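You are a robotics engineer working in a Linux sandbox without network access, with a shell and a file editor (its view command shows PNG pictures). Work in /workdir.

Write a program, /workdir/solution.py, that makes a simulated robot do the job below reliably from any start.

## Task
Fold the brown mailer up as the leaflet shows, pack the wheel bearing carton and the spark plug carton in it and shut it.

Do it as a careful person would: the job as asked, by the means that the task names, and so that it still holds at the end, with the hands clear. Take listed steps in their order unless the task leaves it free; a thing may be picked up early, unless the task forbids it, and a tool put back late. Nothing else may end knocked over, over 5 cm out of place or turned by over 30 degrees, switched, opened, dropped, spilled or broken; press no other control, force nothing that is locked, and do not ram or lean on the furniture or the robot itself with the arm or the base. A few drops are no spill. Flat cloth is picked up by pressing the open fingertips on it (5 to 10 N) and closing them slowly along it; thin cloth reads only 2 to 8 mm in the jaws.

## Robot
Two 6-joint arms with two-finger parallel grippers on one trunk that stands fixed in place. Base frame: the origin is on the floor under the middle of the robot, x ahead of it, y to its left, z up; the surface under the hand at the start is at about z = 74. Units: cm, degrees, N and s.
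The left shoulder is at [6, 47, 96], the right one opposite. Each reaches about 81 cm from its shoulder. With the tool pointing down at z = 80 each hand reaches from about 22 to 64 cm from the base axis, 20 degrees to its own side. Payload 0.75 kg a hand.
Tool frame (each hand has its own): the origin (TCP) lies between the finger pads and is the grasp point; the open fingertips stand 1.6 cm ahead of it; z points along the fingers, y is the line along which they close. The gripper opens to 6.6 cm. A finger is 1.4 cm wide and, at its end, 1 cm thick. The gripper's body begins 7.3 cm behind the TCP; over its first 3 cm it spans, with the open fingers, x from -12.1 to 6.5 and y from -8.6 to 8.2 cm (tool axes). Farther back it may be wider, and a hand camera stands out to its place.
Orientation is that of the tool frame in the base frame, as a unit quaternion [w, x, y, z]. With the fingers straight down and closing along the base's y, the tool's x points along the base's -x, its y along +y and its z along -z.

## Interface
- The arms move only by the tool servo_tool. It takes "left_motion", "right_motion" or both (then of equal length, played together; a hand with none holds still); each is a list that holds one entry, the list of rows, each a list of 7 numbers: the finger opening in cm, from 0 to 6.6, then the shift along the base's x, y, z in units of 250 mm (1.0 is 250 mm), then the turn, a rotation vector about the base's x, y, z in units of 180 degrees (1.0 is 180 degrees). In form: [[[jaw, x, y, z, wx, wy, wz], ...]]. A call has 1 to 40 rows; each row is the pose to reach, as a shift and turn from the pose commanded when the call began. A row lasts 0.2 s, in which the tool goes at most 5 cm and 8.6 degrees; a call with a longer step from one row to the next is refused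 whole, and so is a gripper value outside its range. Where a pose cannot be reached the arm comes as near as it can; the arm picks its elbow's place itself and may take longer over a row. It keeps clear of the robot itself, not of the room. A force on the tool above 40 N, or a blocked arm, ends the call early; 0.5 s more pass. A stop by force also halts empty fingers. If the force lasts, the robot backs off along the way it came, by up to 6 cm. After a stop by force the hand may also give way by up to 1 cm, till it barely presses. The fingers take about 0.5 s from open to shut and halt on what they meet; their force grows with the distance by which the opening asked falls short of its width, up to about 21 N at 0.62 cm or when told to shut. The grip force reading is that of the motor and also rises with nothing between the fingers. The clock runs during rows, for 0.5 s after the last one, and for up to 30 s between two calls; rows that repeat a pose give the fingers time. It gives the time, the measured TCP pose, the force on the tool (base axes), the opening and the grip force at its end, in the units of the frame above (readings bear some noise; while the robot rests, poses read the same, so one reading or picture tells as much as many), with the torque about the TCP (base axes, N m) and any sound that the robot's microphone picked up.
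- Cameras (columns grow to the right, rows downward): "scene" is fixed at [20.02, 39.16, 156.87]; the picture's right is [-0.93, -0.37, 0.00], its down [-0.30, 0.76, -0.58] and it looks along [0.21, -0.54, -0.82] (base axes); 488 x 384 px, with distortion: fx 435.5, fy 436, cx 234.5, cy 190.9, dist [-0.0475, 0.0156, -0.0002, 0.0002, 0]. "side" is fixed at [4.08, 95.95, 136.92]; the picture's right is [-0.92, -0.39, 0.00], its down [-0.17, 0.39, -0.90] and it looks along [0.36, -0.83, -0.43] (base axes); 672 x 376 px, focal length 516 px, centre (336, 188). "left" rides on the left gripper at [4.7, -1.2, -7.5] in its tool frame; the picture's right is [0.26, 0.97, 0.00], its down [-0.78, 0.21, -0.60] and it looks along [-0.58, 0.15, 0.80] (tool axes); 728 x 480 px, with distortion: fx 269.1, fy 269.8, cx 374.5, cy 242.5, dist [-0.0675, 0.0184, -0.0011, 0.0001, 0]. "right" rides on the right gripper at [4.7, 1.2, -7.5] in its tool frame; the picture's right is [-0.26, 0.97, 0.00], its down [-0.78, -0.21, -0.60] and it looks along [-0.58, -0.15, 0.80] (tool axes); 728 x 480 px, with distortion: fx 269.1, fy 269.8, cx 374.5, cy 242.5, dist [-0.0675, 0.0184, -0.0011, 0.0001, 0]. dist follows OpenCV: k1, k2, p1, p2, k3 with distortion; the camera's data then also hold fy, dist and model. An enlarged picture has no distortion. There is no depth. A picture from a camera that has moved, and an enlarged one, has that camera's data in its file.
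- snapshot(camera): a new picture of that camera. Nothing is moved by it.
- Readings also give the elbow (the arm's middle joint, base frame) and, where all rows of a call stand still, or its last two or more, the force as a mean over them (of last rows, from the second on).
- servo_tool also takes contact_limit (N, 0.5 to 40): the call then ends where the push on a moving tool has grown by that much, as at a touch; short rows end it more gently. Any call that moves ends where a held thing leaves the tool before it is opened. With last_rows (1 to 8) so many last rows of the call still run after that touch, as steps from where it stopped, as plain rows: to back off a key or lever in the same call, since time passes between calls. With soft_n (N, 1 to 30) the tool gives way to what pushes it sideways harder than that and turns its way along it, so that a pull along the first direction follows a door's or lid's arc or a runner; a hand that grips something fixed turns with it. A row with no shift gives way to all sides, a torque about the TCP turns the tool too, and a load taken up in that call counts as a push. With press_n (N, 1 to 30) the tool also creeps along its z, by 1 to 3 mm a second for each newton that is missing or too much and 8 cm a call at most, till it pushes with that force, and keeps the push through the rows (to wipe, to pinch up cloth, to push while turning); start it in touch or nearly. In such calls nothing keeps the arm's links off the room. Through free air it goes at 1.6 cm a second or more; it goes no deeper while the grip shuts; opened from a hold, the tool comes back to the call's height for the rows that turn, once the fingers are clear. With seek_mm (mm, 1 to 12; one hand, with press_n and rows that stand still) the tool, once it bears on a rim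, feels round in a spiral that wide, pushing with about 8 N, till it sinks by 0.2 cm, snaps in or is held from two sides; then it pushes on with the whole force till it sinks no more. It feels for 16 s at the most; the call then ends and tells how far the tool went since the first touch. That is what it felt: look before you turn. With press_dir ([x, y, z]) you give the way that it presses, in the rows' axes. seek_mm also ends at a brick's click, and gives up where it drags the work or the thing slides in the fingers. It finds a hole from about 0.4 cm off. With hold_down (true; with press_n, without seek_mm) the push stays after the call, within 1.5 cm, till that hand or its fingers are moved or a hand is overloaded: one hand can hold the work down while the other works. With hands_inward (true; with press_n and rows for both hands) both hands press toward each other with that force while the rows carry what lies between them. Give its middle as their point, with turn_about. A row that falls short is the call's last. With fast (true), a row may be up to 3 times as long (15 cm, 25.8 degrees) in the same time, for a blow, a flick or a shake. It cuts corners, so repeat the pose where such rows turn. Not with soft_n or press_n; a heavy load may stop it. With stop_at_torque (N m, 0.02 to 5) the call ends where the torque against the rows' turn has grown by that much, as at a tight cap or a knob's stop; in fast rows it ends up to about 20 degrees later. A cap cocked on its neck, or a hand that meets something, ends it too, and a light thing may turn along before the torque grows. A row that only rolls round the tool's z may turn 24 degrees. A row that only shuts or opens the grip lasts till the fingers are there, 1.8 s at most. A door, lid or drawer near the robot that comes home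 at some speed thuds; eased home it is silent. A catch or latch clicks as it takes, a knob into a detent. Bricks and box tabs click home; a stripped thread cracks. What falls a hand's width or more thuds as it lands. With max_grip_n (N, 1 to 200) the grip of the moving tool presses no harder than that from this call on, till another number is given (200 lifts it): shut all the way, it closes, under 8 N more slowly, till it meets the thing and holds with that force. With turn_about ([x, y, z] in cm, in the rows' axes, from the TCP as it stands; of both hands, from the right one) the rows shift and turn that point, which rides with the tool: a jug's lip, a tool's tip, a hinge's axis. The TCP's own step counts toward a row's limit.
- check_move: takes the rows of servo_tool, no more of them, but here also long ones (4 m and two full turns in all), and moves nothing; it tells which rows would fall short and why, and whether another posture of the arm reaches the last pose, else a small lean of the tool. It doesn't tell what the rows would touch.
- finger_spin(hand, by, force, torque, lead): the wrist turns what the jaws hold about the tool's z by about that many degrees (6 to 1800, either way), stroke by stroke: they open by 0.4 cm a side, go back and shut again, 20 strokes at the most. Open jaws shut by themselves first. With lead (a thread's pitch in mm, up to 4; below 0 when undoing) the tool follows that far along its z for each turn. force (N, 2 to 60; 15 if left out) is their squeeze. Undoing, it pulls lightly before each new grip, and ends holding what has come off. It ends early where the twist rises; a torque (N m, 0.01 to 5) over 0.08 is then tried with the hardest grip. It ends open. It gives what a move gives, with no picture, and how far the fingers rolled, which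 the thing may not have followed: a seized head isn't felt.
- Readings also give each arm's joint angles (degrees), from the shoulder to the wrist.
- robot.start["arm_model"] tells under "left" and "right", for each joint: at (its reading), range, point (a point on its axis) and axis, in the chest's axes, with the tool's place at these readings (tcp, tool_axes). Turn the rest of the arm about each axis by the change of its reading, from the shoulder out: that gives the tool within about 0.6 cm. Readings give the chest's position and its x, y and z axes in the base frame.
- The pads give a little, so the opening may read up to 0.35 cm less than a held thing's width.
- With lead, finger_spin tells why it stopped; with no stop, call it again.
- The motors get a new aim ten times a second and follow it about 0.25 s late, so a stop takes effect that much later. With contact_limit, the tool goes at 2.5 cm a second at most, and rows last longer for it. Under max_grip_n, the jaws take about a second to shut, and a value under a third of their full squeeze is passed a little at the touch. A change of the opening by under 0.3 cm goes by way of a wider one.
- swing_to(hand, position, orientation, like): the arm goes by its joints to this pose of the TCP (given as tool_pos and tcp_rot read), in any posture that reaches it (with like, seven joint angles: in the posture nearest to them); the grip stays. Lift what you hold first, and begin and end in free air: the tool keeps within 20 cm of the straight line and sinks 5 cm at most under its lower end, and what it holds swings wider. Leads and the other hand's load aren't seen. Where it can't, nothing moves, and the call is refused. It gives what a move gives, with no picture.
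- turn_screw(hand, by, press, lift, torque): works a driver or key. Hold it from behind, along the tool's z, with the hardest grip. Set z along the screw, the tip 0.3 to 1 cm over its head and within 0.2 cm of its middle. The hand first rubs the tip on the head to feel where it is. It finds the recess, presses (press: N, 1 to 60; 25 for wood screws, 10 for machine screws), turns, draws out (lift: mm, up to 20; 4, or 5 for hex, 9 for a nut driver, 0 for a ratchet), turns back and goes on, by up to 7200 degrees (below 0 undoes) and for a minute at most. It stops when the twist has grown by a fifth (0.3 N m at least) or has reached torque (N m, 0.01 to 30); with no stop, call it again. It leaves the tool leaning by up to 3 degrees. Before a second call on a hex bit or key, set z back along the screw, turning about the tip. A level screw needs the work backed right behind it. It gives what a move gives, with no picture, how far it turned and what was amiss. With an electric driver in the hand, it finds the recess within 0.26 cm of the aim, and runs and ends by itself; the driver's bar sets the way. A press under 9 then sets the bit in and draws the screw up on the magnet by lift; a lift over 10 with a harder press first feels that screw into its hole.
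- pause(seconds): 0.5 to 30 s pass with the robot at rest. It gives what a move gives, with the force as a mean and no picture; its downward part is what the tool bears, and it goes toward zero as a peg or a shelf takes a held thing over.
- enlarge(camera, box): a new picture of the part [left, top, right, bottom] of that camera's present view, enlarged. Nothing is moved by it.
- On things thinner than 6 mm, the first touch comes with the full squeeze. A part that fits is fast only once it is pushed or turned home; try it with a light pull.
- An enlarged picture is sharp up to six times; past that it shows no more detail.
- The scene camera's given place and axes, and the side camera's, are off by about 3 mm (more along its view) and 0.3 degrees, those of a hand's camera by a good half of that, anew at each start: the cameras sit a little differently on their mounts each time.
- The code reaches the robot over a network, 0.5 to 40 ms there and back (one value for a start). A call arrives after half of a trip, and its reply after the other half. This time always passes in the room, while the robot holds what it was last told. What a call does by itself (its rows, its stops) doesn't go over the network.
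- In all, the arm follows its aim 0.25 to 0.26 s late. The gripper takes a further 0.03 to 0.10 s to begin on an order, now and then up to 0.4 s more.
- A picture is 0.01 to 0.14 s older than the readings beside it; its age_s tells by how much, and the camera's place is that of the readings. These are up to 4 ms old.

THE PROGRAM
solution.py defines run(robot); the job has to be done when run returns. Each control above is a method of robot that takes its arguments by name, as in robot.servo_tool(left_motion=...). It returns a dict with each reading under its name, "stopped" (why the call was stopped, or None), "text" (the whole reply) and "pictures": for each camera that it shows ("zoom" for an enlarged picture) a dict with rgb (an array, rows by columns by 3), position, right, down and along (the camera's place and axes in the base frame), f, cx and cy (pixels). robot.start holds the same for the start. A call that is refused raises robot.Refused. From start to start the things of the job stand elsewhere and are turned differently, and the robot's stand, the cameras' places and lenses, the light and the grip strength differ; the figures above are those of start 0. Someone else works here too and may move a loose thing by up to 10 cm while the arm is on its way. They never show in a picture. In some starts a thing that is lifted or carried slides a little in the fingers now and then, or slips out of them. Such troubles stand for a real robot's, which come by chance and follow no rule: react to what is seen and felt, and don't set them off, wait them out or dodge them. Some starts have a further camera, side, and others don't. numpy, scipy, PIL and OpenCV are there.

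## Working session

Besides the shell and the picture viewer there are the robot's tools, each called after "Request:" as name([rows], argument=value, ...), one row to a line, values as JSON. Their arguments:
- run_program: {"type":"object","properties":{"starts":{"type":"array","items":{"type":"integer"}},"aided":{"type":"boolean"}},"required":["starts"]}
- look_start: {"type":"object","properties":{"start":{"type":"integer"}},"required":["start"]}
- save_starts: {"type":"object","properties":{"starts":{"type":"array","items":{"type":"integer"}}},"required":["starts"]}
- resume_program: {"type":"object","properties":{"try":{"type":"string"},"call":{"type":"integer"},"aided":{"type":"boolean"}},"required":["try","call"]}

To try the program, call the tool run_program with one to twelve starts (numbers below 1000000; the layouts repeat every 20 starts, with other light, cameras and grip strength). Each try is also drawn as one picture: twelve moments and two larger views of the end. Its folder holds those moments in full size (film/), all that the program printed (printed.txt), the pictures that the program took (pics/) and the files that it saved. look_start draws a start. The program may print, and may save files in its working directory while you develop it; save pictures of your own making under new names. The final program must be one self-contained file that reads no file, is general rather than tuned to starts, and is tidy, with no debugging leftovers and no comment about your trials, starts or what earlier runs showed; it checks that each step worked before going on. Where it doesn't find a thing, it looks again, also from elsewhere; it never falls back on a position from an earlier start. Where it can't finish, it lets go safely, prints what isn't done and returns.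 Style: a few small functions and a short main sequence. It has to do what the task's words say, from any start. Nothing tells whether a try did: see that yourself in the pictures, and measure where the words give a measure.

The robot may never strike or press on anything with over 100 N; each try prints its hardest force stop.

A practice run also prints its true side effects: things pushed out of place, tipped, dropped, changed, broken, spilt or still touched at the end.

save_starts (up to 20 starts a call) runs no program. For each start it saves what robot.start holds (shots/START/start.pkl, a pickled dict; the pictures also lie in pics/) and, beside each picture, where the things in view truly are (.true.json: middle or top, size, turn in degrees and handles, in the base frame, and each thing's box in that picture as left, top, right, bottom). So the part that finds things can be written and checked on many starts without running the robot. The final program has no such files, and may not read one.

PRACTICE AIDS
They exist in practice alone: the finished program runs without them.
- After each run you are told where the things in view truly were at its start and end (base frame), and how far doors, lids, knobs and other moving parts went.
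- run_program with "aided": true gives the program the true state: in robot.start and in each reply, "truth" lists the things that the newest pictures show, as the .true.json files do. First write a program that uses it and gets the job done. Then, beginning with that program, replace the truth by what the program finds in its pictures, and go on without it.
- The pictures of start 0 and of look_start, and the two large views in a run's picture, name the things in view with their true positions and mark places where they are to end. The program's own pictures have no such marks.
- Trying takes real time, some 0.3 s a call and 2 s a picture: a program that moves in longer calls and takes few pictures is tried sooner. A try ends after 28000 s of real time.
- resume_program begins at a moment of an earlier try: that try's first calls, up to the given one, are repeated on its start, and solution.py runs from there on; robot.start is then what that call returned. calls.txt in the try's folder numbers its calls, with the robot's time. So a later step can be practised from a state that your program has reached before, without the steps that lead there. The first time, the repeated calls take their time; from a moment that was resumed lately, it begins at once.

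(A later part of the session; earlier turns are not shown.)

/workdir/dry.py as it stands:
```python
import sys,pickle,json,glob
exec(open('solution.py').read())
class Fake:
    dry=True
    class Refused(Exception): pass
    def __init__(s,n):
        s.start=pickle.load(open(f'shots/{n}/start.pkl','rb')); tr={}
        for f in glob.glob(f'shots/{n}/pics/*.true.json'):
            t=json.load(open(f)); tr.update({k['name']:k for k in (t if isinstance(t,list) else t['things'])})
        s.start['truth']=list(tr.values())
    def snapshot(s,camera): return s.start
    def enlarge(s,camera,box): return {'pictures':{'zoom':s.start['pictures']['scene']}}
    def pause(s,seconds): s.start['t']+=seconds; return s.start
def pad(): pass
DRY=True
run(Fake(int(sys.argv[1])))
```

```bash
cd /workdir && cat src/d_things.py src/f_main.py; cat dev2/hooks.py dev2/aided.py
```

```text
# The things

HOME, HEADING = A([34.8, 0, TABLE]), -90
CARTONS = {'wheel bearing carton': (4.3, 4.3, 1.6), 'spark plug carton': (8.8, 2.2, 2.0)}
Carton = namedtuple('Carton', 'middle yaw size')


class Mailer:
    """Where the mailer is and how far its creases are bent."""

    def __init__(self, cell):
        self.cell, self.state, self.holder = cell, {}, 0

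    def __getitem__(self, key):
        return self.state[key]

    def way(self, *direction):
        return rz(self['yaw']) @ unit(direction)

    def at(self, u, v, z=0):
        return A([self['x'], self['y'], TABLE]) + rz(self['yaw']) @ [u, v, z]

    def panel(self, name, angles={}, **more):
        return place({**self.state, **angles, **more})[name]

    def look(self, angles={}, **more):
        """Measure the state anew, given what is expected to have changed; returns how far the mailer had moved."""
        self.state.update(angles, **more)
        before = self.at(-9, 0), self.at(9, 0)
        self.measure()
        return max(norm(self.at(-9, 0) - before[0]), norm(self.at(9, 0) - before[1]))

    def measure(self):
        raise NotImplementedError

    def require(self, name, low, high=180):
        if not low <= self[name] <= high:
            raise Failed(f'the {name} crease stands at {self[name]:.0f} degrees')


def find_cartons(cell, box):
    raise NotImplementedError


# The job

def let_go(cell, box):
    """Free both hands, bring them to the side and look at what there is."""
    box.holder = 0
    for arm in cell.arm.values():
        with suppress(Failed):
            if norm(arm.goal[0] - arm.aside) > .1:
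                arm.withdraw(6, min(arm.opening + 2.5, 6.6))
                arm.go(np.r_[arm.goal[0][:2], max(arm.goal[0][2], TABLE + 10 + 13 * (box.state.get('back', 0) > 30))], max_grip_n=200)
            arm.watch()
    if box.state:
        box.look()


STEPS = [(survey,), *((set_aside, name) for name in CARTONS), (align,),
         (raise_front,), (raise_back,), (fold_ears, 1), (fold_ears, -1),
         (raise_side, -1), (roll_side, -1), (raise_side, 1), (roll_side, 1),
         *((pack, name) for name in CARTONS),
         (fold_tuck, -1), (fold_wing, -1), (fold_wing, 1), (shut,)]


def run(robot):
    cell = Cell(robot)
    box = Mailer(cell)
    for number, (step, *arguments) in enumerate(STEPS):
        for _ in range(3):
            try:
                step(cell, box, *arguments)
                break
            except Failed as trouble:
                print(f'{step.__name__} {arguments}: {trouble}')
                let_go(cell, box)
        else:
            print('Not done:', ', '.join(f'{step.__name__} {arguments}' for step, *arguments in STEPS[number:]))
            return
    print('The mailer is packed and shut.')


# ---- development hooks
import pickle, base64, time
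from scipy.optimize import least_squares
np.set_printoptions(precision=2, suppress=True, linewidth=250)
TRUE_NAMES = {'front wall': 'front', 'back wall': 'back', 'lid': 'lid', 'tuck flap': 'tuck'}
MID = {'front': (0, -4.6), 'back': (0, 4.6), 'lid': (0, 10.5), 'tuck': (0, 19.46)}
for s, k in HAND.items():
    TRUE_NAMES.update({f'{k} {a}': f'{k} {b}' for a, b in (('outer wall', 'outer'), ('wall top', 'top'), ('inner wall', 'inner'), ('front ear', 'front ear'), ('back ear', 'back ear'), ('lid wing', 'wing'))})
    MID.update({k + ' outer': (8.58 * s, 0), k + ' top': (14.47 * s, 0), k + ' inner': (14.96 * s, 0), k + ' front ear': (8.34 * s, -7.59), k + ' back ear': (8.34 * s, 7.6), k + ' wing': (7.77 * s, 14.88)})
def short(k): return ''.join(w[0].upper() if w in SIDE else w[:1] if len(k.split()) == 3 else w[:3] for w in k.split()) if ' ' in k else k
def true_state(tr, prior):
    st = dict(prior); piv = []; fresh = set()
    if 'brown mailer' in tr:
        m = tr['brown mailer']; st.update(x=m['centre'][0], y=m['centre'][1], yaw=prior['yaw'] + wrap(m['yaw'] - prior['yaw']))
    for n, t in tr.items():
        k = TRUE_NAMES.get(n[13:])
        if k: st[k] = t['now']; piv.append((k, t['pivot'])); fresh.add(k)
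    def f(x):
        M = place({**st, 'x': x[0], 'y': x[1], 'yaw': x[2]})
        return np.r_[x[0] - st['x'], x[1] - st['y'], (x[2] - st['yaw']) * .1, np.ravel([apply(M[k], [*MID[k], 0])[:2] - p[:2] for k, p in piv])]
    x = least_squares(f, [st['x'], st['y'], st['yaw']], loss='cauchy', f_scale=.1).x
    st.update(x=x[0], y=x[1], yaw=x[2]); return st, fresh
class D: cell = box = None; truth = {}; pics = 0; calls = 0; log = []; views = []; step = ''; shown = {}; offset = np.zeros(3); allt = {}; AIDED = True; RESUME = None; STOP = 99
def report(*a): print('  #', *[round(x, 2) if isinstance(x, float) else x for x in a])
_call = Cell.call
def call(self, control, **kw):
    D.cell = self; D.calls += 1
    r = _call(self, control, **kw); D.truth.update(t := {t['name']: t for t in r.get('truth', [])}); D.allt.update(t)
    if control in ('snapshot', 'enlarge'):
        pic = r['pictures']['zoom' if control == 'enlarge' else kw['camera']]
        D.views.append((kw['camera'], D.pics, {k: v for k, v in pic.items() if k != 'rgb'}, {k: v for k, v in r.items() if k not in ('text', 'pictures', 'truth')})); D.pics += 1
    else:
        odd = [l[:260] for l in r['text'].split('\n') if l.strip() and not l.startswith(('t:', 'left_', 'right_', 'chest', 'truth', 'stops so far')) and 'joints allow a turn' not in l]
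        if odd: print('  TEXT t%.0f' % r['t'], odd)
    return r
Cell.call = call
def show(tag, st):
    ch = {k: v for k, v in st.items() if abs(v - D.shown.get(k, 0)) > (.25 if k in 'xy' else 1.4)}; D.shown.update(ch); c = D.cell
    arms = ' '.join('%s%.1f/%.0fN/j%.1f' % (a.hand[0], norm(a.goal[0] - a.pose()[0]), norm(c.reply[a.hand + '_force']), a.opening) for a in c.arm.values() if norm(a.goal[0] - a.aside) > .1)
    print(f"  {tag} t{c.reply['t']:.0f} [{arms}]", ' '.join(f'{short(k)}={v:.1f}' if k in 'xy' else f'{short(k)}={v:.0f}' for k, v in ch.items()))
def record(kind, **kw):
    D.log.append(dict(kind=kind, step=D.step, t=D.cell.reply['t'], views=D.views, cal=dict(D.cell.cal), holder=D.box.holder, cartons={k: v for k, v in D.allt.items() if k in CARTONS}, **kw)); D.views = []
def peek(tag, picture=True):
    if not D.AIDED: return show(tag, {})
    D.truth = {}; D.views = []
    if picture:
        for cam in D.cell.fixed: D.cell.view(cam, D.box.at(0, 2, 5), 14)
    else: D.cell.view('right')
    st, fresh = true_state(D.truth, D.box.state); show('.' + tag, {k: st[k] for k in (*fresh, 'x', 'y', 'yaw')})
    record('peek', tag=tag, true=st, fresh=fresh)
def aided_measure(self):
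    D.truth = {}; D.views = []; expected = dict(self.state)
    flat = self['back'] < 30
    self.cell.views(self.at(0, 3.5, 0 if flat else 7), 26 if flat else 19)
    st, fresh = true_state(D.truth, self.state); show('look', st)
    record('look', expected=expected, true=dict(st), fresh=fresh); self.state = st
def aided_cartons(cell, box):
    D.views = []; cell.views(A([40, -22, TABLE]), 22); record('cartons', state=dict(box.state)); out = {}
    for name, size in CARTONS.items():
        t = D.allt[name]; out[name] = Carton(A([*t['centre'][:2], TABLE]), t['yaw'], size)
    print('  cartons', [(D.allt[n]['centre'], D.allt[n]['yaw'], D.allt[n].get('tilt')) for n in CARTONS])
    return out
_calibrate = calibrate
def calibrate(views, state, cal):
    st, ag = _calibrate(views, state, cal); record('survey', state=dict(st))
    if D.AIDED:
        true = true_state(D.allt, st)[0]; print('  survey error', A([st[k] - true[k] for k in ('x', 'y', 'yaw')]))
        D.offset = (A([st['x'] - true['x'], st['y'] - true['y']]), st['yaw'] - true['yaw'], A([true['x'], true['y']]))
        for h in SIDE: cal[h] = shifted(h, cal[h])
    return st, ag
def shifted(h, off):
    """joint errors expressed in the true frame"""
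    d, a, c = D.offset; P = [A([x, y, z]) for x in (30, 48) for y in (-8, 8) for z in (75, 85)]
    Q = [inverse(h, p, natural(h, p, l) @ rz(r)) for p, l, r in zip(P, (0, 10, 30, 20, 30, 15, 10, 5), (0, 80, -80, 40, -40, 90, 0, -90))]
    want = [A([*c, 0]) + rz(-a) @ (forward(h, q + off)[0] - [*(c + d), 0]) for q in Q]
    return least_squares(lambda o: np.r_[np.ravel([forward(h, q + o)[0] - w for q, w in zip(Q, want)]), (o - off) * .15], off).x
def wrap_step(i, f):
    def g(cell, box, *a):
        D.cell, D.box, D.step = cell, box, f'{f.__name__}{list(a)}'
        if D.RESUME:
            d = pickle.loads(base64.b64decode(D.RESUME))
            if i < d['next']: return
            for s, arm in cell.arm.items(): arm.__dict__.update(d['arms'][s])
            cell.cal.update(d['cal']); cell.fixed = {k: {**v, 'rgb': np.zeros(v['rgb'], np.uint8)} for k, v in d['fixed'].items()}
            box.__dict__.update(d['box']); D.calls = d['calls']; D.allt = d['allt']; D.RESUME = None
        if i >= D.STOP: return
        D.allt.update({t['name']: t for t in cell.robot.start.get('truth', []) if t['name'] not in D.allt})
        print('=====', i, D.step, 'call', D.calls, 't%.0f' % cell.reply['t'])
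        try: f(cell, box, *a)
        finally: pickle.dump(D.log, open('log.pkl', 'wb'))
        pickle.dump(dict(next=i + 1, calls=D.calls, allt=D.allt, cal=cell.cal, box={k: v for k, v in box.__dict__.items() if k != 'cell'},
                         arms={s: {k: v for k, v in a.__dict__.items() if k != 'cell'} for s, a in cell.arm.items()},
                         fixed={k: {**v, 'rgb': v['rgb'].shape} for k, v in cell.fixed.items()}), open(f'mark{i + 1}.pkl', 'wb'))
    g.__name__ = f.__name__
    return g
STEPS = [(wrap_step(i, f), *a) for i, (f, *a) in enumerate(STEPS)]
_run = run
def run(robot):
    try: _run(robot)
    except Exception:
        import traceback; print(traceback.format_exc())
    print(' \n' * 1200)
Mailer.measure = aided_measure; find_cartons = aided_cartons
```

```bash
cd /workdir && cat src/e_steps.py
```

```text
# Getting ready

def survey(cell, box):
    """Find the blank, and learn from pictures of it how far the arms and the cameras are off."""
    for arm in cell.arm.values():
        arm.travel(arm.aside, natural(arm.hand, arm.aside, 18), 6.6)
    views = cell.views()
    box.state, seen = find_blank(views)
    if seen < .25:
        raise Failed('the mailer was not found')
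    middle = np.clip(box.at(0, 3.5), [35, -3, TABLE], [40, 3, TABLE])
    for s, arm in cell.arm.items():
        for x, y, z, lean, roll in ((-4, 8, 8, -8, -80), (6, 0, 9, 25, -60), (0, -5, 14, 35, 20), (7, 6, 15, 10, 80), (-5, 2, 8, 20, 100)):
            p = middle + [x, -s * y, z]
            arm.travel(p, natural(arm.hand, p, lean) @ rz(s * roll), 6.6)
            views.append(cell.view(arm.hand))
        arm.travel(arm.aside, natural(arm.hand, arm.aside, 18), 6.6)
    box.state, agreement = calibrate(views + cell.views(box.at(0, 3.5)), box.state, cell.cal)
    report('survey', seen, agreement, box.state['x'], box.state['y'], box.state['yaw'], cell.cal)  #dev
    for arm in cell.arm.values():
        arm.reset()
    if agreement < .7:
        raise Failed('the pictures of the blank do not agree')


# The cartons

def gap(points, carton):
    """The least distance of points from a carton's footprint."""
    local = abs((points - carton.middle) @ rz(carton.yaw)) - A(carton.size) / 2
    return norm(np.maximum(local[..., :2], 0)).min()


def best_grasp(carton, others, target, choices):
    """Cost, grasp pose and the pose that sets the carton down at target; choices are tool axes for the latter."""
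    length, width, _ = carton.size
    finger = A([(x, y * side, 0) for x in (-1, 1) for y in (width / 2, width / 2 + 2.2) for side in (-1, 1)])
    options = []
    turns, shifts = (range(0, 360, 90), [0]) if length == width else ((0, 180), (0, -length / 4, length / 4))
    for axes, turn, shift, height in product(choices, turns, shifts, (.45, .9)):
        heading = np.degrees(np.arctan2(-axes[0, 1], axes[1, 1]))
        offset = A([shift, 0, height + .7 * bulge(axes)])
        grasp = carton.middle + rz(carton.yaw + turn) @ offset, rz(carton.yaw + turn - heading) @ axes
        rest = target + rz(heading) @ offset, axes
        room = min([gap(grasp[0] + finger @ rz(carton.yaw + turn).T, other) for other in others] + [.6])
        options.append((strain('right', *grasp) + strain('right', *rest) + 2 * (1 + axes[2, 2]) + abs(shift) / 4 + height - 20 * room, grasp, rest))
    return min(options, key=lambda option: option[0])


def pick(cell, box, name, target, choices):
    """Grip and lift a carton; returns its width and the pose that sets it down."""
    arm, planned = cell.right, None
    for _ in range(5):
        cartons = find_cartons(cell, box)
        if name not in cartons:
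            raise Failed(f'the {name} was not found')
        carton = cartons.pop(name)
        _, (p, R), rest = best_grasp(carton, cartons.values(), target, choices)
        if planned is not None and norm(carton.middle - planned) < 1.5:
            break
        planned = carton.middle
        arm.travel(p + 6 * UP, R, 6.6, 7)
    width = carton.size[1]
    arm.travel(p + 3 * UP, R, min(width + 2.2, 6.6))
    arm.reach(p)
    arm.grip(0)
    arm.go(p + 3 * UP, step=.7)
    report('gripped', name, arm.opening)  #dev
    check_grip(arm, width)
    return width, rest


def check_grip(arm, width):
    if abs(arm.opening - width) > .6:
        raise Failed('the carton is not in the fingers')


def set_aside(cell, box, name):
    """Put a carton where the mailer will not touch it."""
    arm, blank = cell.right, in_room(box.state, EDGE)
    others = [carton for key, carton in find_cartons(cell, box).items() if key != name]
    size = CARTONS[name]
    spots = [A([x, -27, TABLE + .1]) for x in ((28, 55, 47) if size[0] < 5 else (47, 55, 29))]

    def room(spot):
        rim = A([spot + [x * size[0] / 2, y * (size[1] / 2 + 2), 0] for x in (-1, -.5, 0, .5, 1) for y in (-1, 0, 1)])
        return min([gap(blank, Carton(spot, 0, size)), 1.5] + [gap(rim, other) for other in others])

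    choices = [ry(lean) @ frame(-UP, [x, 0, 0]) for lean in range(-30, 31, 10) for x in (-1, 1)]
    width, (p, R) = pick(cell, box, name, max(spots, key=room), choices)
    arm.travel(p + 2.5 * UP, R, 0, 3.5)
    check_grip(arm, width)
    arm.go(p, step=.7)
    arm.grip(min(width + 2, 6.6))
    arm.go(p + 7 * UP)


def pack(cell, box, name):
    """Set a carton into the mailer, with the hand leaning clear of the open lid."""
    arm, long = cell.right, CARTONS[name][0] > 5
    release(cell, box)
    u, v, turn, lean, camera = (-2.3, -.5, -15, 5, (1, 0, 0)) if long else (3.2, 1.9, 0, 24, (0, 1, 0))
    R = rz(turn) @ rot(box.way(1, 0, 0) * lean) @ frame(-UP, box.way(*camera))
    width, (p, R) = pick(cell, box, name, box.at(u, v, .3), [R])
    before = box.panel('base')
    arm.travel(box.at(22, -6, 8), R, 0, 4)
    box.look()
    shift = box.panel('base') @ np.linalg.inv(before)
    p, R = apply(shift, p), shift[:3, :3] @ R
    above = p + 6.8 * UP - box.way(0, 1, 0) * 2.2
    arm.go((above, R))
    check_grip(arm, width)
    arm.go(p, step=.7)
    peek('placed')  #dev
    arm.grip(width + .5)
    arm.go(p + 2.5 * UP, above, step=1)
    arm.watch()
    box.look()


# The flat blank

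def hold(arm, box, u, v, depth, R, over=5):
    """Press the card on the table with the shut fingertips."""
    for _ in range(3):
        arm.travel(box.at(u, v, 3.5), R, 0, over)
        if box.look() < 1:
            return arm.touch(box.at(u, v, THICK + bulge(R)), depth)
    raise Failed('the mailer keeps moving')


def drag_plan(box, turn):
    """For each hand, the fingertip's poses that drag the blank to the middle and turn it."""
    start, end = box.at(0, 3.5, THICK), HOME + [3.5, 0, THICK]
    panel, spots = map(A, zip(*[(i, [*(.5 * A(corner) + (np.min(outline, 0) + np.max(outline, 0)) / 4), 0])
                                for i, (*_, outline) in enumerate(PANELS.values()) for corner in outline[::2] if ' top' not in [*PANELS][i]]))
    spots = [spot * [1, 1, 0] + start[2] * UP for spot in in_room(box.state, spots, panel) if spot[2] < TABLE + .3]
    tracks = [A([start + t * (end - start) + rz(turn * t) @ (spot - start) for t in np.linspace(0, 1, 7)]) for spot in spots]

    def way(hand, track):
        axes = [natural(hand, p, np.interp(norm((p - shoulder(hand))[:2]), (48, 62), (0, 16))) for p in track]
        poses = [(p + bulge(R) * UP, R, 0) for p, R in zip(track, axes)]
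        return track, poses, max(strain(hand, p, R) for p, R, _ in poses) + max(abs(track[:, 1]).max() - 19, 26 - track[:, 0].min(), 0)

    def cost(pair):
        (left, _, a), (right, _, b) = pair
        return a + b + 3 * max(24 - (left - right)[:, 1].min(), 0) + .01 * norm(left[3] + right[3] - 2 * end)

    return [poses for _, poses, _ in min(product(*([way(hand, track) for track in tracks] for hand in SIDE)), key=cost)]


def align(cell, box, tolerance=.8):
    """Drag the blank with two fingertips until it lies square before the robot, the lid away from it."""
    def raised(poses, height):
        return {arm: [(p + height * UP, R, 0) for p, R, _ in way[poses]] for arm, way in zip(cell.arm.values(), ways)}

    box.look()
    for _ in range(14):
        turn = wrap(HEADING - box['yaw'])
        if abs(turn) < 4 * tolerance and norm(box.at(0, 0) - HOME) < tolerance:
            return
        turn /= abs(turn) // 45 + 1
        ways = drag_plan(box, turn)
        cell.move(raised(slice(1), 4 + 4 * (box['front'] > 20)), step=3.5)
        if box.look() > 1:
            continue
        cell.move(raised(slice(1), 1), step=.7)
        cell.move(raised(slice(1), -.65), step=.5, touching=True)
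        for arm, way in zip(cell.arm.values(), ways):
            arm.height = np.clip(arm.height + way[0][0][2] - arm.pose()[0][2], -.5, .5)
        cell.move(raised(slice(None), -.65), step=.8, touching=True)
        cell.move(raised(slice(6, 7), 8))
        x, y, _ = HOME + [3.5, 0, 0] - 3.5 * rz(turn) @ box.way(0, 1, 0)
        box.look(x=x, y=y, yaw=box['yaw'] + turn)
        report('heights', cell.left.height, cell.right.height)  #dev
    raise Failed('the blank does not follow the fingers')


def scoop(hinge, out, axes, angle, radius, tilt, jaw):
    """The pose whose outer finger lies against a flap that is raised by angle about hinge."""
    (c, s), turn = cs(angle), rot(np.cross(UP, out) * tilt)
    return hinge + radius * (c * out + s * UP) + (s * THICK * out - jaw * turn @ out) / 2, turn @ axes, jaw


def bend_handle(cell, box):
    """Bend the lid's right wing up a little: it is the only handle that the flat blank offers."""
    align(cell, box, 2)
    arm = cell.right
    hold(cell.left, box, -7, 15.5, 1.1, natural('left', box.at(-7, 15.5), 24))
    for squeeze in (1.1, 1.3, .9, 1.2):
        edge = partial(scoop, box.at(7.77, 15.8), box.way(1, 0, 0), frame(-UP, box.way(0, -1, 0)))
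        p, R, _ = edge(0, 5.75, 3, 6.6)
        arm.travel(p + 3 * UP, R, 6.6, 5)
        arm.touch(p, .15)
        arm.work(*[edge(-2.2, 5.05 - squeeze, 3, 5)] * 2)
        peek('in', False)  #dev
        arm.work(*[edge(angle, 5.05 - squeeze, 3 + min(angle, 50) / 4, 5) for angle in (2, 5, 9, *range(15, 86, 10))])
        p, R, _ = edge(51, 6.55, 12, 5)
        arm.go((p, R), (p + 5 * UP, R, 6.6))
        box.look({'right wing': 36})
        if box['right wing'] > 25:
            return
    box.require('right wing', 25)


def handle_pose(box, back, wing, jaw, tip=0):
    """The pose that pinches the right wing, at these angles and with the blank tipped about the front crease."""
    (c, s), crease, tipping = cs(np.interp(back + tip, (10, 100), (0, 26))), box.at(0, -4.6), rot(box.way(1, 0, 0) * tip)
    T = hom(crease - tipping @ crease, tipping) @ box.panel('right wing', {'right wing': wing}, back=back, lid=0)
    return apply(T, [10.2, 15.3, 0]), T[:3, :3] @ frame([-c, -s, 0], [0, 1, 0]), jaw


def take_handle(arm, box):
    p, R, _ = handle_pose(box, box['back'], max(box['right wing'], 45 - box['back']), 3)
    arm.travel(p - 5 * R[:, 2], R, 3, 10)
    arm.reach(p)
    arm.work((p, R, .2))


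def loosen_front(cell, box):
    """Tip the blank about its front crease, so that the front wall stands off the table."""
    arm = cell.right
    if box['front'] > 6:
        return
    if box['right wing'] < 25:
        bend_handle(cell, box)
    hold(cell.left, box, 1, -6, .9, natural('left', box.at(1, -6), 15))
    take_handle(arm, box)
    arm.work(*[handle_pose(box, 0, 45, .2, tip) for tip in (*range(5, 51, 5), 40, 30, 20)], step=2)
    arm.withdraw(5)
    cell.left.go(cell.left.goal[0] + 9 * UP, step=3)
    arm.watch()
    box.look(front=15)
    box.require('front', 6)


def raise_front(cell, box):
    """Scoop the front wall up, pinch it and bend it far enough to stay upright."""
    def axes(lean):
        return rot(-out * lean) @ frame(-UP, box.way(-1, 0, 0))

    def under(angle, radius, jaw):
        return scoop(hinge, out, axes(np.interp(angle, (10, 60), (0, 15))), angle, radius, np.interp(angle, (0, 50), (8, 18)), jaw)

    def pinch(angle, jaw=0):
        return *scoop(hinge, out, axes(np.interp(angle, (90, 140), (15, 28))), angle, 3.8, 90 - angle, 0)[:2], jaw

    loosen_front(cell, box)
    left, arm = cell.left, cell.right
    hold(left, box, -.5, 1, 1.1, frame(box.way(.85, 0, -1), box.way(-1, -.1, 0)), 8)
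    hinge, out = box.at(4.2, -4.6, .08), box.way(0, -1, 0)
    if box['front'] < 45:
        p, R, _ = under(2.5, 6.75, 6)
        arm.travel(p + 3 * UP, R, 6, 8)
        arm.go(p, step=.7)
        arm.work(under(3.3, 5.25, 5))
        arm.work(*[under(angle, 4.65, np.interp(angle, (20, 40), (5, 3))) for angle in (10, 15, 20, 30, 40, 50, 60, 68)])
    else:
        p, R, _ = pinch(box['front'])
        arm.travel(p - 4 * R[:, 2], R, 3, 9)
        arm.reach(p)
    arm.work(pinch(72, 1.5), pinch(72), pinch(72), step=.7)
    peek('pinched', False)  #dev
    left.go(left.goal[0] + box.way(-.5, 0, 1) * 3, box.at(-18, 0, 10))
    arm.work(*[pinch(angle) for angle in (80, 90, 100, 110, 120, 130, 141)], step=.8)
    peek('top')  #dev
    cell.wait(15)
    arm.work(*[pinch(angle) for angle in (130, 120, 105, 88)], step=1)
    arm.withdraw(5)
    for arm in cell.arm.values():
        arm.watch()
    box.look(front=85)
    box.require('front', 80, 96)


def against(T, u, v, R):
    """The pose with the shut fingertips on the outer face of a panel."""
    return apply(T, [u, v, 0]) - T[:3, 2] * (THICK / 2 + bulge(R, T[:3, 2])), R, 0


def raise_back(cell, box):
    """Swing the back wall up by the handle, then press it far enough to stay upright."""
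    def swung(angle, jaw):
        return handle_pose(box, angle, np.interp(angle, (0, 30, 140), (45, 45, -12)), jaw)

    def pressed(angle):
        R = rot(box.way(-1, 0, 0) * 35) @ rot(box.way(0, -1, 0) * 35) @ frame(-UP, box.way(0, -1, 0))
        return against(box.panel('back', back=angle), -3, 9.6, R)

    left, arm = cell.left, cell.right
    if box['back'] < 20 and box['right wing'] < 25:
        bend_handle(cell, box)
    hold(left, box, -1.5, -.5, .8, frame(box.way(.2, .3, -1), box.way(.4, 1, 0)), 10)
    take_handle(arm, box)
    arm.work(*[swung(angle, .2) for angle in np.r_[box['back'] + 5:100:5, 100]], swung(100, 0), step=2)
    left.go(left.goal[0] + box.way(-.2, -.2, 1) * 7, box.at(-22, -4, 14))
    left.watch()
    arm.work(*[swung(angle, 0) for angle in range(105, 141, 5)], step=2)
    box.look({'right wing': -11}, back=134, lid=7)
    box.require('back', 120)
    p, R, _ = pressed(box['back'])
    left.turn_aside(R, 0)
    left.go(box.at(-22, 9, 9), p + box.way(0, 1, .6) * 4, step=3)
    left.go(p, step=.7)
    arm.withdraw(6, 4)
    left.work(*[pressed(angle) for angle in (140, 147, 154)], step=.4)
    peek('pressed')  #dev
    cell.wait(15)
    left.work(*[pressed(angle) for angle in (145, 130, 115, 100, 85)], step=.6)
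    left.go(box.at(-6, 8.5, 6.5), box.at(-22, 9, 10))
    for arm in cell.arm.values():
        arm.watch()
    box.look({'right wing': 0}, back=87, lid=0)
    box.require('back', 78, 98)


# The standing mailer

def release(cell, box):
    """Let go of the front wall."""
    if box.holder:
        arm, box.holder = cell.arm[box.holder], 0
        arm.work(arm.goal[0] + .5 * UP)
        arm.withdraw(5)
        arm.watch()
        box.look()


def clamp(cell, box, s):
    """Hold the mailer by its front wall with the hand of side s, where the other hand can work on it."""
    def pose(front):
        R = rot(box.way(1, 0, 0) * tilt) @ frame(box.way(-.53 * s, 0, -.85), box.way(-s, 0, 0))
        return apply(box.panel('front', front=front), [5 * s, -8.7, 0]), R

    if box.holder == s:
        return
    release(cell, box)
    arm, tilt = cell.arm[s], 7 if min(box['left top'], box['right top']) > 70 else 3
    arm.turn_aside(pose(90)[1], 3)
    for _ in range(3):
        p, R = pose(box['front'])
        arm.travel(p - 4 * R[:, 2], R, 3, 10)
        if box.look() < 1:
            break
    arm.reach(*pose(box['front']))
    arm.work((None, None, 0), pose(90 - tilt), step=2)
    box.holder, home, turn = s, A([37.5, -1.5 - 2.5 * s, TABLE]), rz(HEADING - box['yaw'])
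    p, R = arm.goal
    arm.work((home + turn @ (p - box.at(0, 0)), turn @ R), step=.7, turn=3)
    arm.work(arm.goal[0] - .7 * UP)
    if box.look(x=home[0], y=home[1], yaw=HEADING, front=90 - tilt) > 1.5:
        raise Failed('the front wall is not in the fingers')


def fold_ears(cell, box, s):
    """Push the two ears of a side round with a fingertip, far enough to stay square."""
    def pose(f, angle):
        c, n = cs(np.interp(angle, (30, 110), (0, 22)))
        R, (c, n) = frame(box.way(-s * c, n, -np.interp(angle, (0, 70), (1, .76))), -UP), cs(angle)
        behind = box.way(s * n, f * c, 0)
        return box.at(s * (8.34 + 3 * c), f * (4.6 - 3 * n), 2.3) + behind * (bulge(R, behind) + .03), R, 0

    clamp(cell, box, -s)
    arm, ears = cell.arm[s], {-1: f'{HAND[s]} front ear', 1: f'{HAND[s]} back ear'}
    arm.turn_aside(pose(1, 0)[1], 0)
    for f, top in ((-1, 145), (1, 153)):
        if box[ears[f]] < 78:
            p, R, _ = pose(f, -25)
            arm.travel(p + box.way(s, 0, 1) * 6, R, 0, 8)
            arm.go(p, step=1.5)
            arm.work(*[pose(f, angle) for angle in (*range(-10, top, 20), top)], step=.6)
            cell.wait(15)
            arm.go(pose(f, 120), pose(f, 85), (box.at(s * 16, 0, 7), pose(f, 100)[1]))
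    arm.watch()
    box.look(dict.fromkeys(ears.values(), 90))
    for ear in ears.values():
        box.require(ear, 78)


def raise_side(cell, box, s):
    """Lift the mailer a little, slip a finger under a side wall and bend it up."""
    def under(angle, radius):
        return scoop(box.at(s * 8.58, -2), box.way(s, 0, 0), frame(-UP, box.way(0, -1, 0)), angle, radius, 30, 5)

    clamp(cell, box, -s)
    arm, holder = cell.arm[s], cell.arm[-s]
    low, (p, R, _) = holder.goal[0], under(3.3, 14)
    arm.turn_aside(R, 5)
    arm.travel(p + 3 * UP, R, 5, 9)
    cell.move({holder: [low + 2.7 * UP], arm: [p]}, step=.7, touching=True)
    arm.work(under(4, 11.1))
    cell.move({holder: [low], arm: [under(12, 10.6)]}, step=.5, touching=True)
    arm.work(*[under(*way) for way in ((25, 9.8), (35, 9.2), (50, 8.5), (65, 8), (85, 7.7))], step=.55)
    cell.wait(10)
    arm.go(*[under(*way) for way in ((70, 8), (45, 9), (30, 13.5), (40, 18))])
    arm.watch()
    box.look({f'{HAND[s]} outer': 46})
    box.require(f'{HAND[s]} outer', 30)


def astride(box, s, u, height, jaw, **angles):
    """The pose astride a side of the lid: its front finger at u and height before the lid's inner face."""
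    T = box.panel('lid', angles)
    return apply(T, [s * u, 15.2, height - jaw / 2]), T[:3, :3] @ frame([-.906 * s, -.423, 0], [0, -1, 0]), jaw


def straighten(cell, box, s):
    """Push the back wall upright: if it leans, its ears stand in the way of the side walls' tops."""
    arm, (p, R, _) = cell.arm[s], astride(box, s, 10.5, -3.5, 0)
    arm.turn_aside(R, 0)
    arm.travel(p + box.way(s, 0, 0) * 7, R, 0, 12)
    arm.go(p, step=1.5)
    arm.work(astride(box, s, 10.5, -.6, 0, back=92, lid=0))
    peek('pushed')  #dev
    cell.wait(3)
    arm.go((p, R), p + box.way(s, 0, 0) * 7, step=.7)


def side_pose(box, s, u, z, tilt, jaw):
    """The pose over a side wall with the inner finger's pad at u and z."""
    c, n = cs(tilt)
    R = rot(box.way(1, 0, 0) * 12) @ frame(box.way(-s * n, 0, -c), box.way(0, 1, 0))
    return box.at(s * u, -1.5, z) + box.way(s * c, 0, -n) * jaw / 2, R, jaw


def latch(cell, box, s):
    """Pinch the doubled side wall and draw it down until its tab clicks home."""
    arm, pose, clicks = cell.arm[s], partial(side_pose, box, s), cell.clicks
    for force, depth in ((12, .6), (20, .2)):
        arm.work(*[pose(8.33, 2.4, 0, 0)] * 3, max_grip_n=200)
        with suppress(Failed):
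            arm.work(*[pose(8.33, 2.4, 0, 0)] * 2, pose(8.33, depth, 0, 0), step=.3, max_grip_n=force)
        peek(f'down {force}')  #dev
        if cell.clicks > clicks:
            break
        arm.work(pose(7.2, 1, 0, 1.5), pose(7.2, 2.4, 0, 1.5))
    arm.go(pose(7, 2, 0, 3), pose(7, 8.5, 0, 3), max_grip_n=200)
    return cell.clicks > clicks


def press_top(cell, box, s):
    arm, clicks = cell.arm[s], cell.clicks
    for v in (.5, -2):
        p, R = box.at(s * 8.33, v, 6.1), rot(box.way(1, 0, 0) * 22) @ frame(-UP, box.way(0, 1, 0))
        arm.go((p + 2.5 * UP, R, 0), (p + 2.5 * UP, R, 0), p + .7 * UP)
        arm.work(p - 1.3 * UP, step=.3)
        peek('top pressed')  #dev
        arm.go(p + 2.5 * UP)
        if cell.clicks > clicks:
            return True


def roll_side(cell, box, s):
    """Fold a side wall's top and inner wall over the ears, and latch them."""
    clamp(cell, box, -s)
    arm, pose, (outer, top, inner) = cell.arm[s], partial(side_pose, box, s), (f'{HAND[s]} {name}' for name in ('outer', 'top', 'inner'))
    straighten(cell, box, s)
    if box[top] + box[inner] < 60:
        way = [(19, 6, 15, 0), (15, 6, 17, 0), (11.5, 7.7, 20, 0), (8.5, 8.5, 22, 0), (7, 8.7, 24, 1.5), (6.3, 8.4, 25, 3), (5.4, 7.6, 26, 4.5)]
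    else:
        way = [(11, 8.3, 30, 6.6), (8, 8, 30, 6.6), (6, 7.6, 30, 6.6), (4.4, 7.3, 28, 5.2)]
    way += [(4.8, 6.8, 26, 4.5), (4.4, 5.4, 15, 4.5), (4.25, 4, 0, 4.5), (4.75, 3.4, 0, 4), (5.25, 3, 0, 3.5),
            (5.75, 2.6, 0, 3), (6.25, 2.4, 0, 2.5), (7.2, 2.4, 0, 1.5)]
    p, R, jaw = pose(*way[0])
    arm.turn_aside(R, jaw)
    arm.travel(p + box.way(s, 0, 1) * 4, R, jaw, 12)
    peek('before')  #dev
    arm.go(p, step=1.5)
    arm.work(*[pose(*point) for point in way[1:]], step=.55)
    latched = latch(cell, box, s) or press_top(cell, box, s)
    arm.go(box.at(s * 18, -5, 12))
    arm.watch()
    box.look({outer: 90, top: 90, inner: 90})
    report('latched', latched)  #dev
    box.require(outer, 80)


def fold_tuck(cell, box, s):
    """Pinch the tuck flap and bend it toward the mailer."""
    def pose(angle, jaw=0):
        T = box.panel('tuck', tuck=angle)
        return apply(T, [s * 4.6, 22, 0]), T[:3, :3] @ frame([-.927 * s, -.375, 0], [0, 1, 0]), jaw

    clamp(cell, box, -s)
    arm, (p, R, _) = cell.arm[s], pose(box['tuck'])
    arm.turn_aside(R, 4)
    arm.travel(p - 6 * R[:, 2] + box.way(s, 0, 0) * 6, R, 4, 16)
    arm.go(p - 6 * R[:, 2])
    arm.reach(p)
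    arm.grip(0)
    arm.work(*[pose(angle) for angle in (*np.r_[box['tuck'] + 10:100:10], 100, 85, 70, 55)], step=.7)
    arm.withdraw(7)
    arm.watch()
    box.look(tuck=50)
    box.require('tuck', 35)


def fold_wing(cell, box, s):
    """Push a wing round and squeeze it against the lid, far enough to stay square."""
    clamp(cell, box, -s)
    arm, pose, wing = cell.arm[s], partial(astride, box, s), f'{HAND[s]} wing'
    upright = partial(pose, back=88, lid=2)
    p, R, _ = pose(12, -3.5, 1)
    arm.turn_aside(R, 1)
    arm.travel(p + box.way(s, 0, 0) * 6, R, 1, 12)
    arm.go(p, step=1.5)
    way = [(11.6, -.5, 2), (11, 1.2, 4), (9.8, 2.4, 5.5), (8.3, 3, 6), (6.5, 3.1, 5), (5, 3, 3.8), (2.6, 2.9, 3.2), (2.2, 2.3, 2.4), (2.2, 2.3, 2.4)]
    arm.work(*[upright(*point) for point in way], step=.6)
    peek('squeezed')  #dev
    cell.wait(15)
    arm.go(*[upright(2.6, height, height + .4) for height in (3, 3.8, 4.6, 5.4, 6.2)], upright(16, 6.2, 6.6), step=1)
    arm.watch()
    box.look({wing: 90})
    box.require(wing, 82)


def shut(cell, box):
    """Lower the lid with one fingertip while another steers the tuck flap in behind the front wall."""
    def on_tuck(lid, tuck, radius=2.5, back=90):
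        lean = np.interp(back + lid + tuck, (150, 260), (0, 30))
        R = rot(box.way(1, 0, 0) * lean) @ rot(box.way(0, -1, 0) * 22) @ frame(-UP, box.way(0, -1, 0))
        return against(box.panel('tuck', back=back, lid=lid, tuck=tuck), 0, 19.45 + radius, R)

    def on_lid(lid):
        return against(box.panel('lid', back=90, lid=lid), 1.5, 13.5, rot(box.way(0, 1, 0) * 36) @ frame(-UP, box.way(-1, 0, 0)))

    release(cell, box)
    left, right, off = cell.left, cell.right, box.way(0, 1, 1)
    p, R, _ = on_tuck(box['lid'], box['tuck'], back=box['back'])
    left.turn_aside(R, 0)
    left.travel(p + 2 * off + UP, R, 0, 22)
    left.go(p + 1.5 * off, p, step=.7)
    left.work(*[on_tuck(*way) for way in ((0, 60), (2, 75), (8, 88), (15, 90), (22, 92), (30, 93), (38, 95))])
    box.look(back=90, lid=38, tuck=95)
    box.require('lid', 28)
    p, R, _ = on_lid(38)
    right.turn_aside(R, 0)
    right.travel(p + box.way(1, 1, 1) * 4, R, 0, 15)
    right.go(p + 1.2 * off, on_lid(39), step=.6)
    for ways in (((42, 103), (45, 112)), ((50, 116), (55, 118), (60, 117), (65, 115)), ((70, 110, 1.9), (75, 105, 1.3))):
        cell.move({left: [on_tuck(*way) for way in ways], right: [on_lid(way[0]) for way in ways]}, step=.4, touching=True)
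        peek(str(ways[-1]))  #dev
    p = left.goal[0]
    left.go(p + box.way(0, -1, .3) * 2, p + box.way(0, -1, 2) * 5, step=.7)
    right.work(*[on_lid(lid) for lid in (80, 85, 90, 96)], step=.3)
    peek('down')  #dev
    p = against(box.panel('lid', back=90, lid=90), -2, 17.8, left.goal[1])[0]
    left.work(p + 3 * UP, p - .7 * UP)
    peek('pressed')  #dev
    cell.wait(15)
    for arm in (right, left):
        arm.go(arm.goal[0] + 5 * UP, step=.7)
        arm.watch()
    cell.wait(5)
    box.look(back=90, lid=90, tuck=90)
    box.require('lid', 80)
```

```bash
cd /workdir && ls runs | tail -30 | tr '\n' ' '; ls runs/046_start10 runs/046_start10/film | head -60 | tr '\n' ' '; cat pr.sh logs.py lib.py ed.py; cat dev2/dry.py
```

```text
042_start18 043_start18 044_start0 044_start1 044_start10 044_start11 044_start12 044_start14 044_start16 044_start17 044_start18 044_start19 044_start4 044_start7 045_start4 046_start0 046_start1 046_start10 046_start11 046_start14 046_start16 046_start17 046_start18 046_start19 046_start7 047_start0 047_start14 047_start18 047_start19 047_start7 runs/046_start10: calls.txt film film.png log.pkl mark1.pkl mark10.pkl mark11.pkl mark12.pkl mark13.pkl mark14.pkl mark15.pkl mark16.pkl mark17.pkl mark18.pkl mark2.pkl mark3.pkl mark4.pkl mark5.pkl mark6.pkl mark7.pkl mark8.pkl mark9.pkl pics printed.txt solution.py  runs/046_start10/film: 00_0s.png 01_30s.png 02_81s.png 03_126s.png 04_176s.png 05_253s.png 06_327s.png 07_459s.png 08_638s.png 09_793s.png 10_932s.png 11_1088s.png #!/bin/bash
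# pr.sh runprefix : printed text without blanks
for d in /workdir/runs/$1*; do echo "######## $(basename $d)"; grep -v '^ *$' $d/printed.txt | cut -c1-${W-260}; done
exec(open('/workdir/lib.py').read())
def load(run):
    d=glob.glob(f'/workdir/runs/{run}')[0]; fs=sorted((f for f in glob.glob(d+'/pics/*.png') if '/000_' not in f),key=lambda f:int(os.path.basename(f).split('_')[0]))
    return pickle.load(open(d+'/log.pkl','rb')),fs
def views_of(r,fs,cal=None):
    return [View(c,{**m,'rgb':cv2.imread(fs[i])[...,::-1]},rep,cal or r['cal']) for c,i,m,rep in r['views']]
import pickle,json,glob,sys,time,os
for f in sorted(glob.glob('/workdir/src/[ab]_*.py')): exec(open(f).read())
np.set_printoptions(precision=2,suppress=True,linewidth=200)
def shot(n):
    st=pickle.load(open(f'/workdir/shots/{n}/start.pkl','rb')); tr={}
    for f in glob.glob(f'/workdir/shots/{n}/pics/*.true.json'): tr.update({k['name']:k for k in json.load(open(f))['things']})
    return st,tr
def overlay(v,state=None):
    im=v.picture['rgb'][...,::-1].copy(); im[v.robot>.5]=im[v.robot>.5]//2+A([60,0,60],np.uint8)
    if state:
        for p in v.contour(state,v.T)[2]: cv2.circle(im,tuple(np.round(p).astype(int)),1,(0,0,255),-1)
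    return im
def montage(ims,cols,W,name='/workdir/pics/m.png'):
    ims=[cv2.resize(i,None,fx=(s:=min(W/i.shape[1],W*.75/i.shape[0])),fy=s,interpolation=cv2.INTER_AREA if s<1 else cv2.INTER_CUBIC) for i in ims]; H=max(i.shape[0] for i in ims)
    out=np.zeros((H*((len(ims)+cols-1)//cols),W*cols,3),np.uint8)
    for k,i in enumerate(ims): out[k//cols*H:k//cols*H+i.shape[0],k%cols*W:k%cols*W+i.shape[1]]=i[:,:W]
    cv2.imwrite(name,out)
import sys
class F:
    def __init__(s,n): s.n='/workdir/src/'+n if '/' not in n else n; s.s=open(s.n).read()
    def rep(s,a,b):
        assert s.s.count(a)==1,(a,s.s.count(a)); s.s=s.s.replace(a,b); open(s.n,'w').write(s.s)
    def between(s,a,b,new):
        i=s.s.index(a); j=s.s.index(b,i) if b else len(s.s); s.s=s.s[:i]+new+s.s[j:]; open(s.n,'w').write(s.s)
import sys,glob,json
exec(open('/workdir/solution.py').read())
def shot(n):
    st=pickle.load(open(f'/workdir/shots/{n}/start.pkl','rb')); tr={}
    for f in glob.glob(f'/workdir/shots/{n}/pics/*.true.json'): tr.update({k['name']:k for k in json.load(open(f))['things']})
    return st,tr
GRID=np.stack(np.meshgrid(*[np.linspace(0,1,4)]*3),-1).reshape(-1,3)
def hand_points(p,R,jaw,which=slice(None)):
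    B=hand_boxes(jaw)[which]; return (B[:,None,:,0]+GRID*(B[:,None,:,1]-B[:,None,:,0])).reshape(-1,3)@R.T+p
def hand_dist(P,p,R,jaw,which=slice(None)):
    B=hand_boxes(jaw)[which]; Q=(P-p)@R; d=np.maximum(B[None,:,:,0]-Q[:,None],Q[:,None]-B[None,:,:,1])
    return (norm(np.maximum(d,0))+np.minimum(d.max(2),0)).min(0)
G=np.stack(np.meshgrid(np.arange(-21,21,1.),np.arange(-11,25,1.)),-1).reshape(-1,2)
FP=[(i,(*g,0)) for i,k in enumerate(PANELS) for g in G if cv2.pointPolygonTest(A(PANELS[k][3],'f'),tuple(map(float,g)),False)>0]
PP=np.r_[EDGE_PANEL,[f[0] for f in FP]]; PT=np.r_[EDGE,[f[1] for f in FP]]; NAMES=list(PANELS)
def move(cell,paths,step=2,turn=6.5,touching=False,**o):
    length=max(map(len,paths.values())); plans=dict(zip(paths,subdivide([a.complete(p,length) for a,p in paths.items()],step,turn)))
    n=len(next(iter(plans.values()))); bad={}
    def low(k,v):
        if v<bad.get(k,(1,))[0]: bad[k]=(v,i+1)
    room=in_room(D.box.state,PT,PP) if D.box.state else None
    for i in range(n):
        P={a:plans[a][i] if a in plans else (*a.goal,a.jaw) for a in cell.arm.values()}; L,R=P.values()
        low('hands',min(hand_dist(hand_points(*L),*R).min(),hand_dist(hand_points(*R),*L).min()))
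        for a in plans:
            h=a.hand[0]; Q=hand_points(*P[a],[0,1,2,3,4,8,12]); low(h+'table',Q[:,2].min()-TABLE); low(h+'plat',np.maximum(Q[:,0]-18,Q[:,2]-83.5).min())
            Q=hand_points(*P[a]); low(h+'shirt',np.maximum(23-Q[:,1],Q[:,2]-80).min())
            q=inverse(a.hand,*P[a][:2]); Dd=norm(stretch(a.hand,*P[a][:2]))
            low(h+'D',(60.2-Dd)*2+.5); low(h+'J6lo',q[4]/12); low(h+'J6hi',(126-q[4])/3); low(h+'J7',(175-abs(q[5]))/4); low(h+'J5',(175-abs(q[3]))/10); low(h+'J2',(70-q[1])/2)
            if room is not None:
                d=hand_dist(room,*P[a],slice(5)) if 0 else None
                for nm,w,m in (('',slice(5),.5),('f:',slice(5,13),.9)):
                    if nm and (touching or step<1.6): continue
                    B=hand_boxes(P[a][2])[w]; Q=(room-P[a][0])@P[a][1]; d=np.maximum(B[None,:,:,0]-Q[:,None],Q[:,None]-B[None,:,:,1]); d=(norm(np.maximum(d,0))+np.minimum(d.max(2),0)).min(1)
                    low(h+' '+nm+short(NAMES[PP[d.argmin()]]),d.min()+m)
    if bad:
        import inspect; fr=[f for f in inspect.stack() if f.function not in('move','go','work','travel','reach','grip','<module>','<listcomp>','g','run')]
        print('   !!','<'.join(f'{f.function}:{f.lineno}' for f in fr[:2]),' '.join('%s %.1f@%d/%d'%(k,v,i,n) for k,(v,i) in bad.items()))
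    for a,pl in plans.items(): a.goal=pl[-1][:2]; a.jaw=pl[-1][2]; a.opening=max(a.jaw,0); a.joints=inverse(a.hand,*a.goal)
    cell.reply['t']+=n*.2+.5
Cell.move=move
def wait(c,s): c.reply['t']+=s
Cell.wait=wait; Cell.view=lambda *a,**k:None; peek=lambda *a:None; report=lambda *a:None; check_grip=lambda *a:None
st,tr=shot(int(sys.argv[1]))
def measure(b): D.pics+=1
Mailer.measure=measure
find_blank=lambda v:(true_state(tr,dict(dict.fromkeys(CREASES,0.),yaw=0))[0],1); calibrate=lambda v,s,c:(s,1)
CAR={n:Carton(A([*tr[n]['centre'][:2],TABLE]),tr[n]['yaw'],CARTONS[n]) for n in CARTONS}
find_cartons=lambda c,b:dict(CAR)
_pick=pick
def pick(cell,box,name,target,choices):
    w,(p,R)=_pick(cell,box,name,target,choices); CAR[name]=Carton(target,np.degrees(np.arctan2(-R[0,1],R[1,1])),CARTONS[name]); print('   to',target,R[:,2]); return w,(p,R)
latch0=latch
def latch(c,b,s): latch0(c,b,s); return False
class Fake: start=st
import os; os.chdir('/tmp')
if len(sys.argv)>2: D.STOP=int(sys.argv[2])
_run(Fake); print('looks',D.pics,'t',st['t'])
```

```bash
cd /workdir && grep -v '^ *$' runs/046_start10/printed.txt | cut -c1-220 | sed -n '1,400p' | awk '/===== 8/,0'
```

```text
===== 8 raise_side[-1] call 368 t568
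  look t601 [r0.7/12N/j0.2] back=80 Lout=46
===== 9 roll_side[-1] call 382 t601
  .pushed t612 [l0.1/15N/j0.0 r0.7/12N/j0.2] Ltop=7 back=92 Lwin=6
  .before t628 [l0.1/6N/j0.0 r0.7/11N/j0.2] Lwin=1 back=89
  TEXT t649 ['heard: click']
  .down 12 t649 [l1.4/21N/j0.6 r0.7/11N/j0.2] Linn=91 Ltop=90 Lfe=90 Lout=90 x=38.0
  look t659 [r0.7/10N/j0.2] Lwin=-1
  # latched True
===== 10 raise_side[1] call 410 t659
  look t669 [] Lwin=1 x=37.7 y=-4.1
  look t677 [l0.4/8N/j3.0] 
  look t684 [l0.7/12N/j0.1] y=0.9
  look t717 [l0.8/11N/j0.1] Rout=46
===== 11 roll_side[1] call 446 t717
  .pushed t727 [l0.8/10N/j0.1 r0.1/15N/j0.0] Rtop=8 Rwin=19
  .before t743 [l0.8/10N/j0.1 r0.1/5N/j0.0] Rwin=11
  TEXT t763 ['heard: click']
  .down 12 t763 [l0.8/10N/j0.1 r1.1/17N/j0.6] Rtop=88 Rfe=89 Rinn=93 Rout=90 Rbe=90 Rwin=56
  look t772 [l0.8/10N/j0.1] back=82 lid=-1 Rbe=86 Rwin=1
  # latched True
===== 12 pack['wheel bearing carton'] call 474 t772
  look t783 [] Rbe=89 Rwin=60
  cartons [([27.9, -27.1, 74.8], 91.0, 0), ([46.7, -26.8, 75.0], -180.0, 0)]
  cartons [([27.9, -27.1, 74.8], 91.0, 0), ([46.7, -26.8, 75.0], -180.0, 0)]
  # gripped wheel bearing carton 4.21
  look t801 [r0.2/11N/j4.2] 
  .placed t807 [r0.0/17N/j4.2] y=1.2
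  look t818 [] y=0.5 yaw=-89
===== 13 pack['spark plug carton'] call 514 t818
  cartons [([39.6, -2.3, 75.0], -90.0, 0), ([46.7, -26.8, 75.0], -180.0, 0)]
  cartons [([39.6, -2.3, 75.0], -90.0, 0), ([46.7, -26.8, 75.0], -180.0, 0)]
  # gripped spark plug carton 2.06
  look t832 [r0.1/13N/j2.1] 
  .placed t839 [r1.8/24N/j2.1] front=91 y=1.0
  look t847 [] front=86
===== 14 fold_tuck[-1] call 545 t847
  look t855 [r0.3/7N/j3.0] front=91
  look t863 [r0.6/10N/j0.2] front=83 Rwin=64 y=-3.9 yaw=-91
  look t891 [r0.6/8N/j0.2] lid=1 tuck=50
===== 15 fold_wing[-1] call 574 t891
  .squeezed t906 [l0.8/11N/j2.8 r0.6/9N/j0.2] tuck=45 Lwin=158 x=37.4 y=-3.7 yaw=-88
  look t932 [r0.6/8N/j0.2] front=82 back=85 tuck=50 Lwin=90 Rtop=86 Rwin=54 x=37.7
===== 16 fold_wing[1] call 588 t932
  look t942 [] lid=-1 tuck=45 Lwin=93 Rwin=60 y=-4.0
  look t950 [l0.3/5N/j3.0] 
  look t957 [l0.6/13N/j0.2] x=37.3 y=0.7 yaw=-91
  .squeezed t972 [l0.6/12N/j0.2 r0.3/7N/j2.1] back=90 tuck=41 Rwin=155
  look t998 [l0.6/10N/j0.2] tuck=45 Rwin=90
===== 17 shut[] call 625 t998
  look t1008 [] Rwin=88
  look t1022 [l0.5/13N/j0.0] lid=41 tuck=81
  .(45, 112) t1034 [l0.3/7N/j0.0 r0.1/18N/j0.0] tuck=67 lid=56 x=38.8 yaw=-95
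  .(65, 115) t1037 [l0.2/6N/j0.0 r0.2/12N/j0.0] tuck=57 lid=75 x=39.1
  .(75, 105, 1.3) t1039 [l0.1/6N/j0.0 r0.2/5N/j0.0] tuck=46 lid=77
  .down t1044 [l0.2/8N/j0.0 r0.7/10N/j0.0] Ltop=88 tuck=29 lid=86
  .pressed t1049 [l0.5/11N/j0.0 r0.7/6N/j0.0] tuck=-28 lid=91 y=0.5
  look t1087 [] tuck=-2 x=38.6 y=0.8
The mailer is packed and shut.
```

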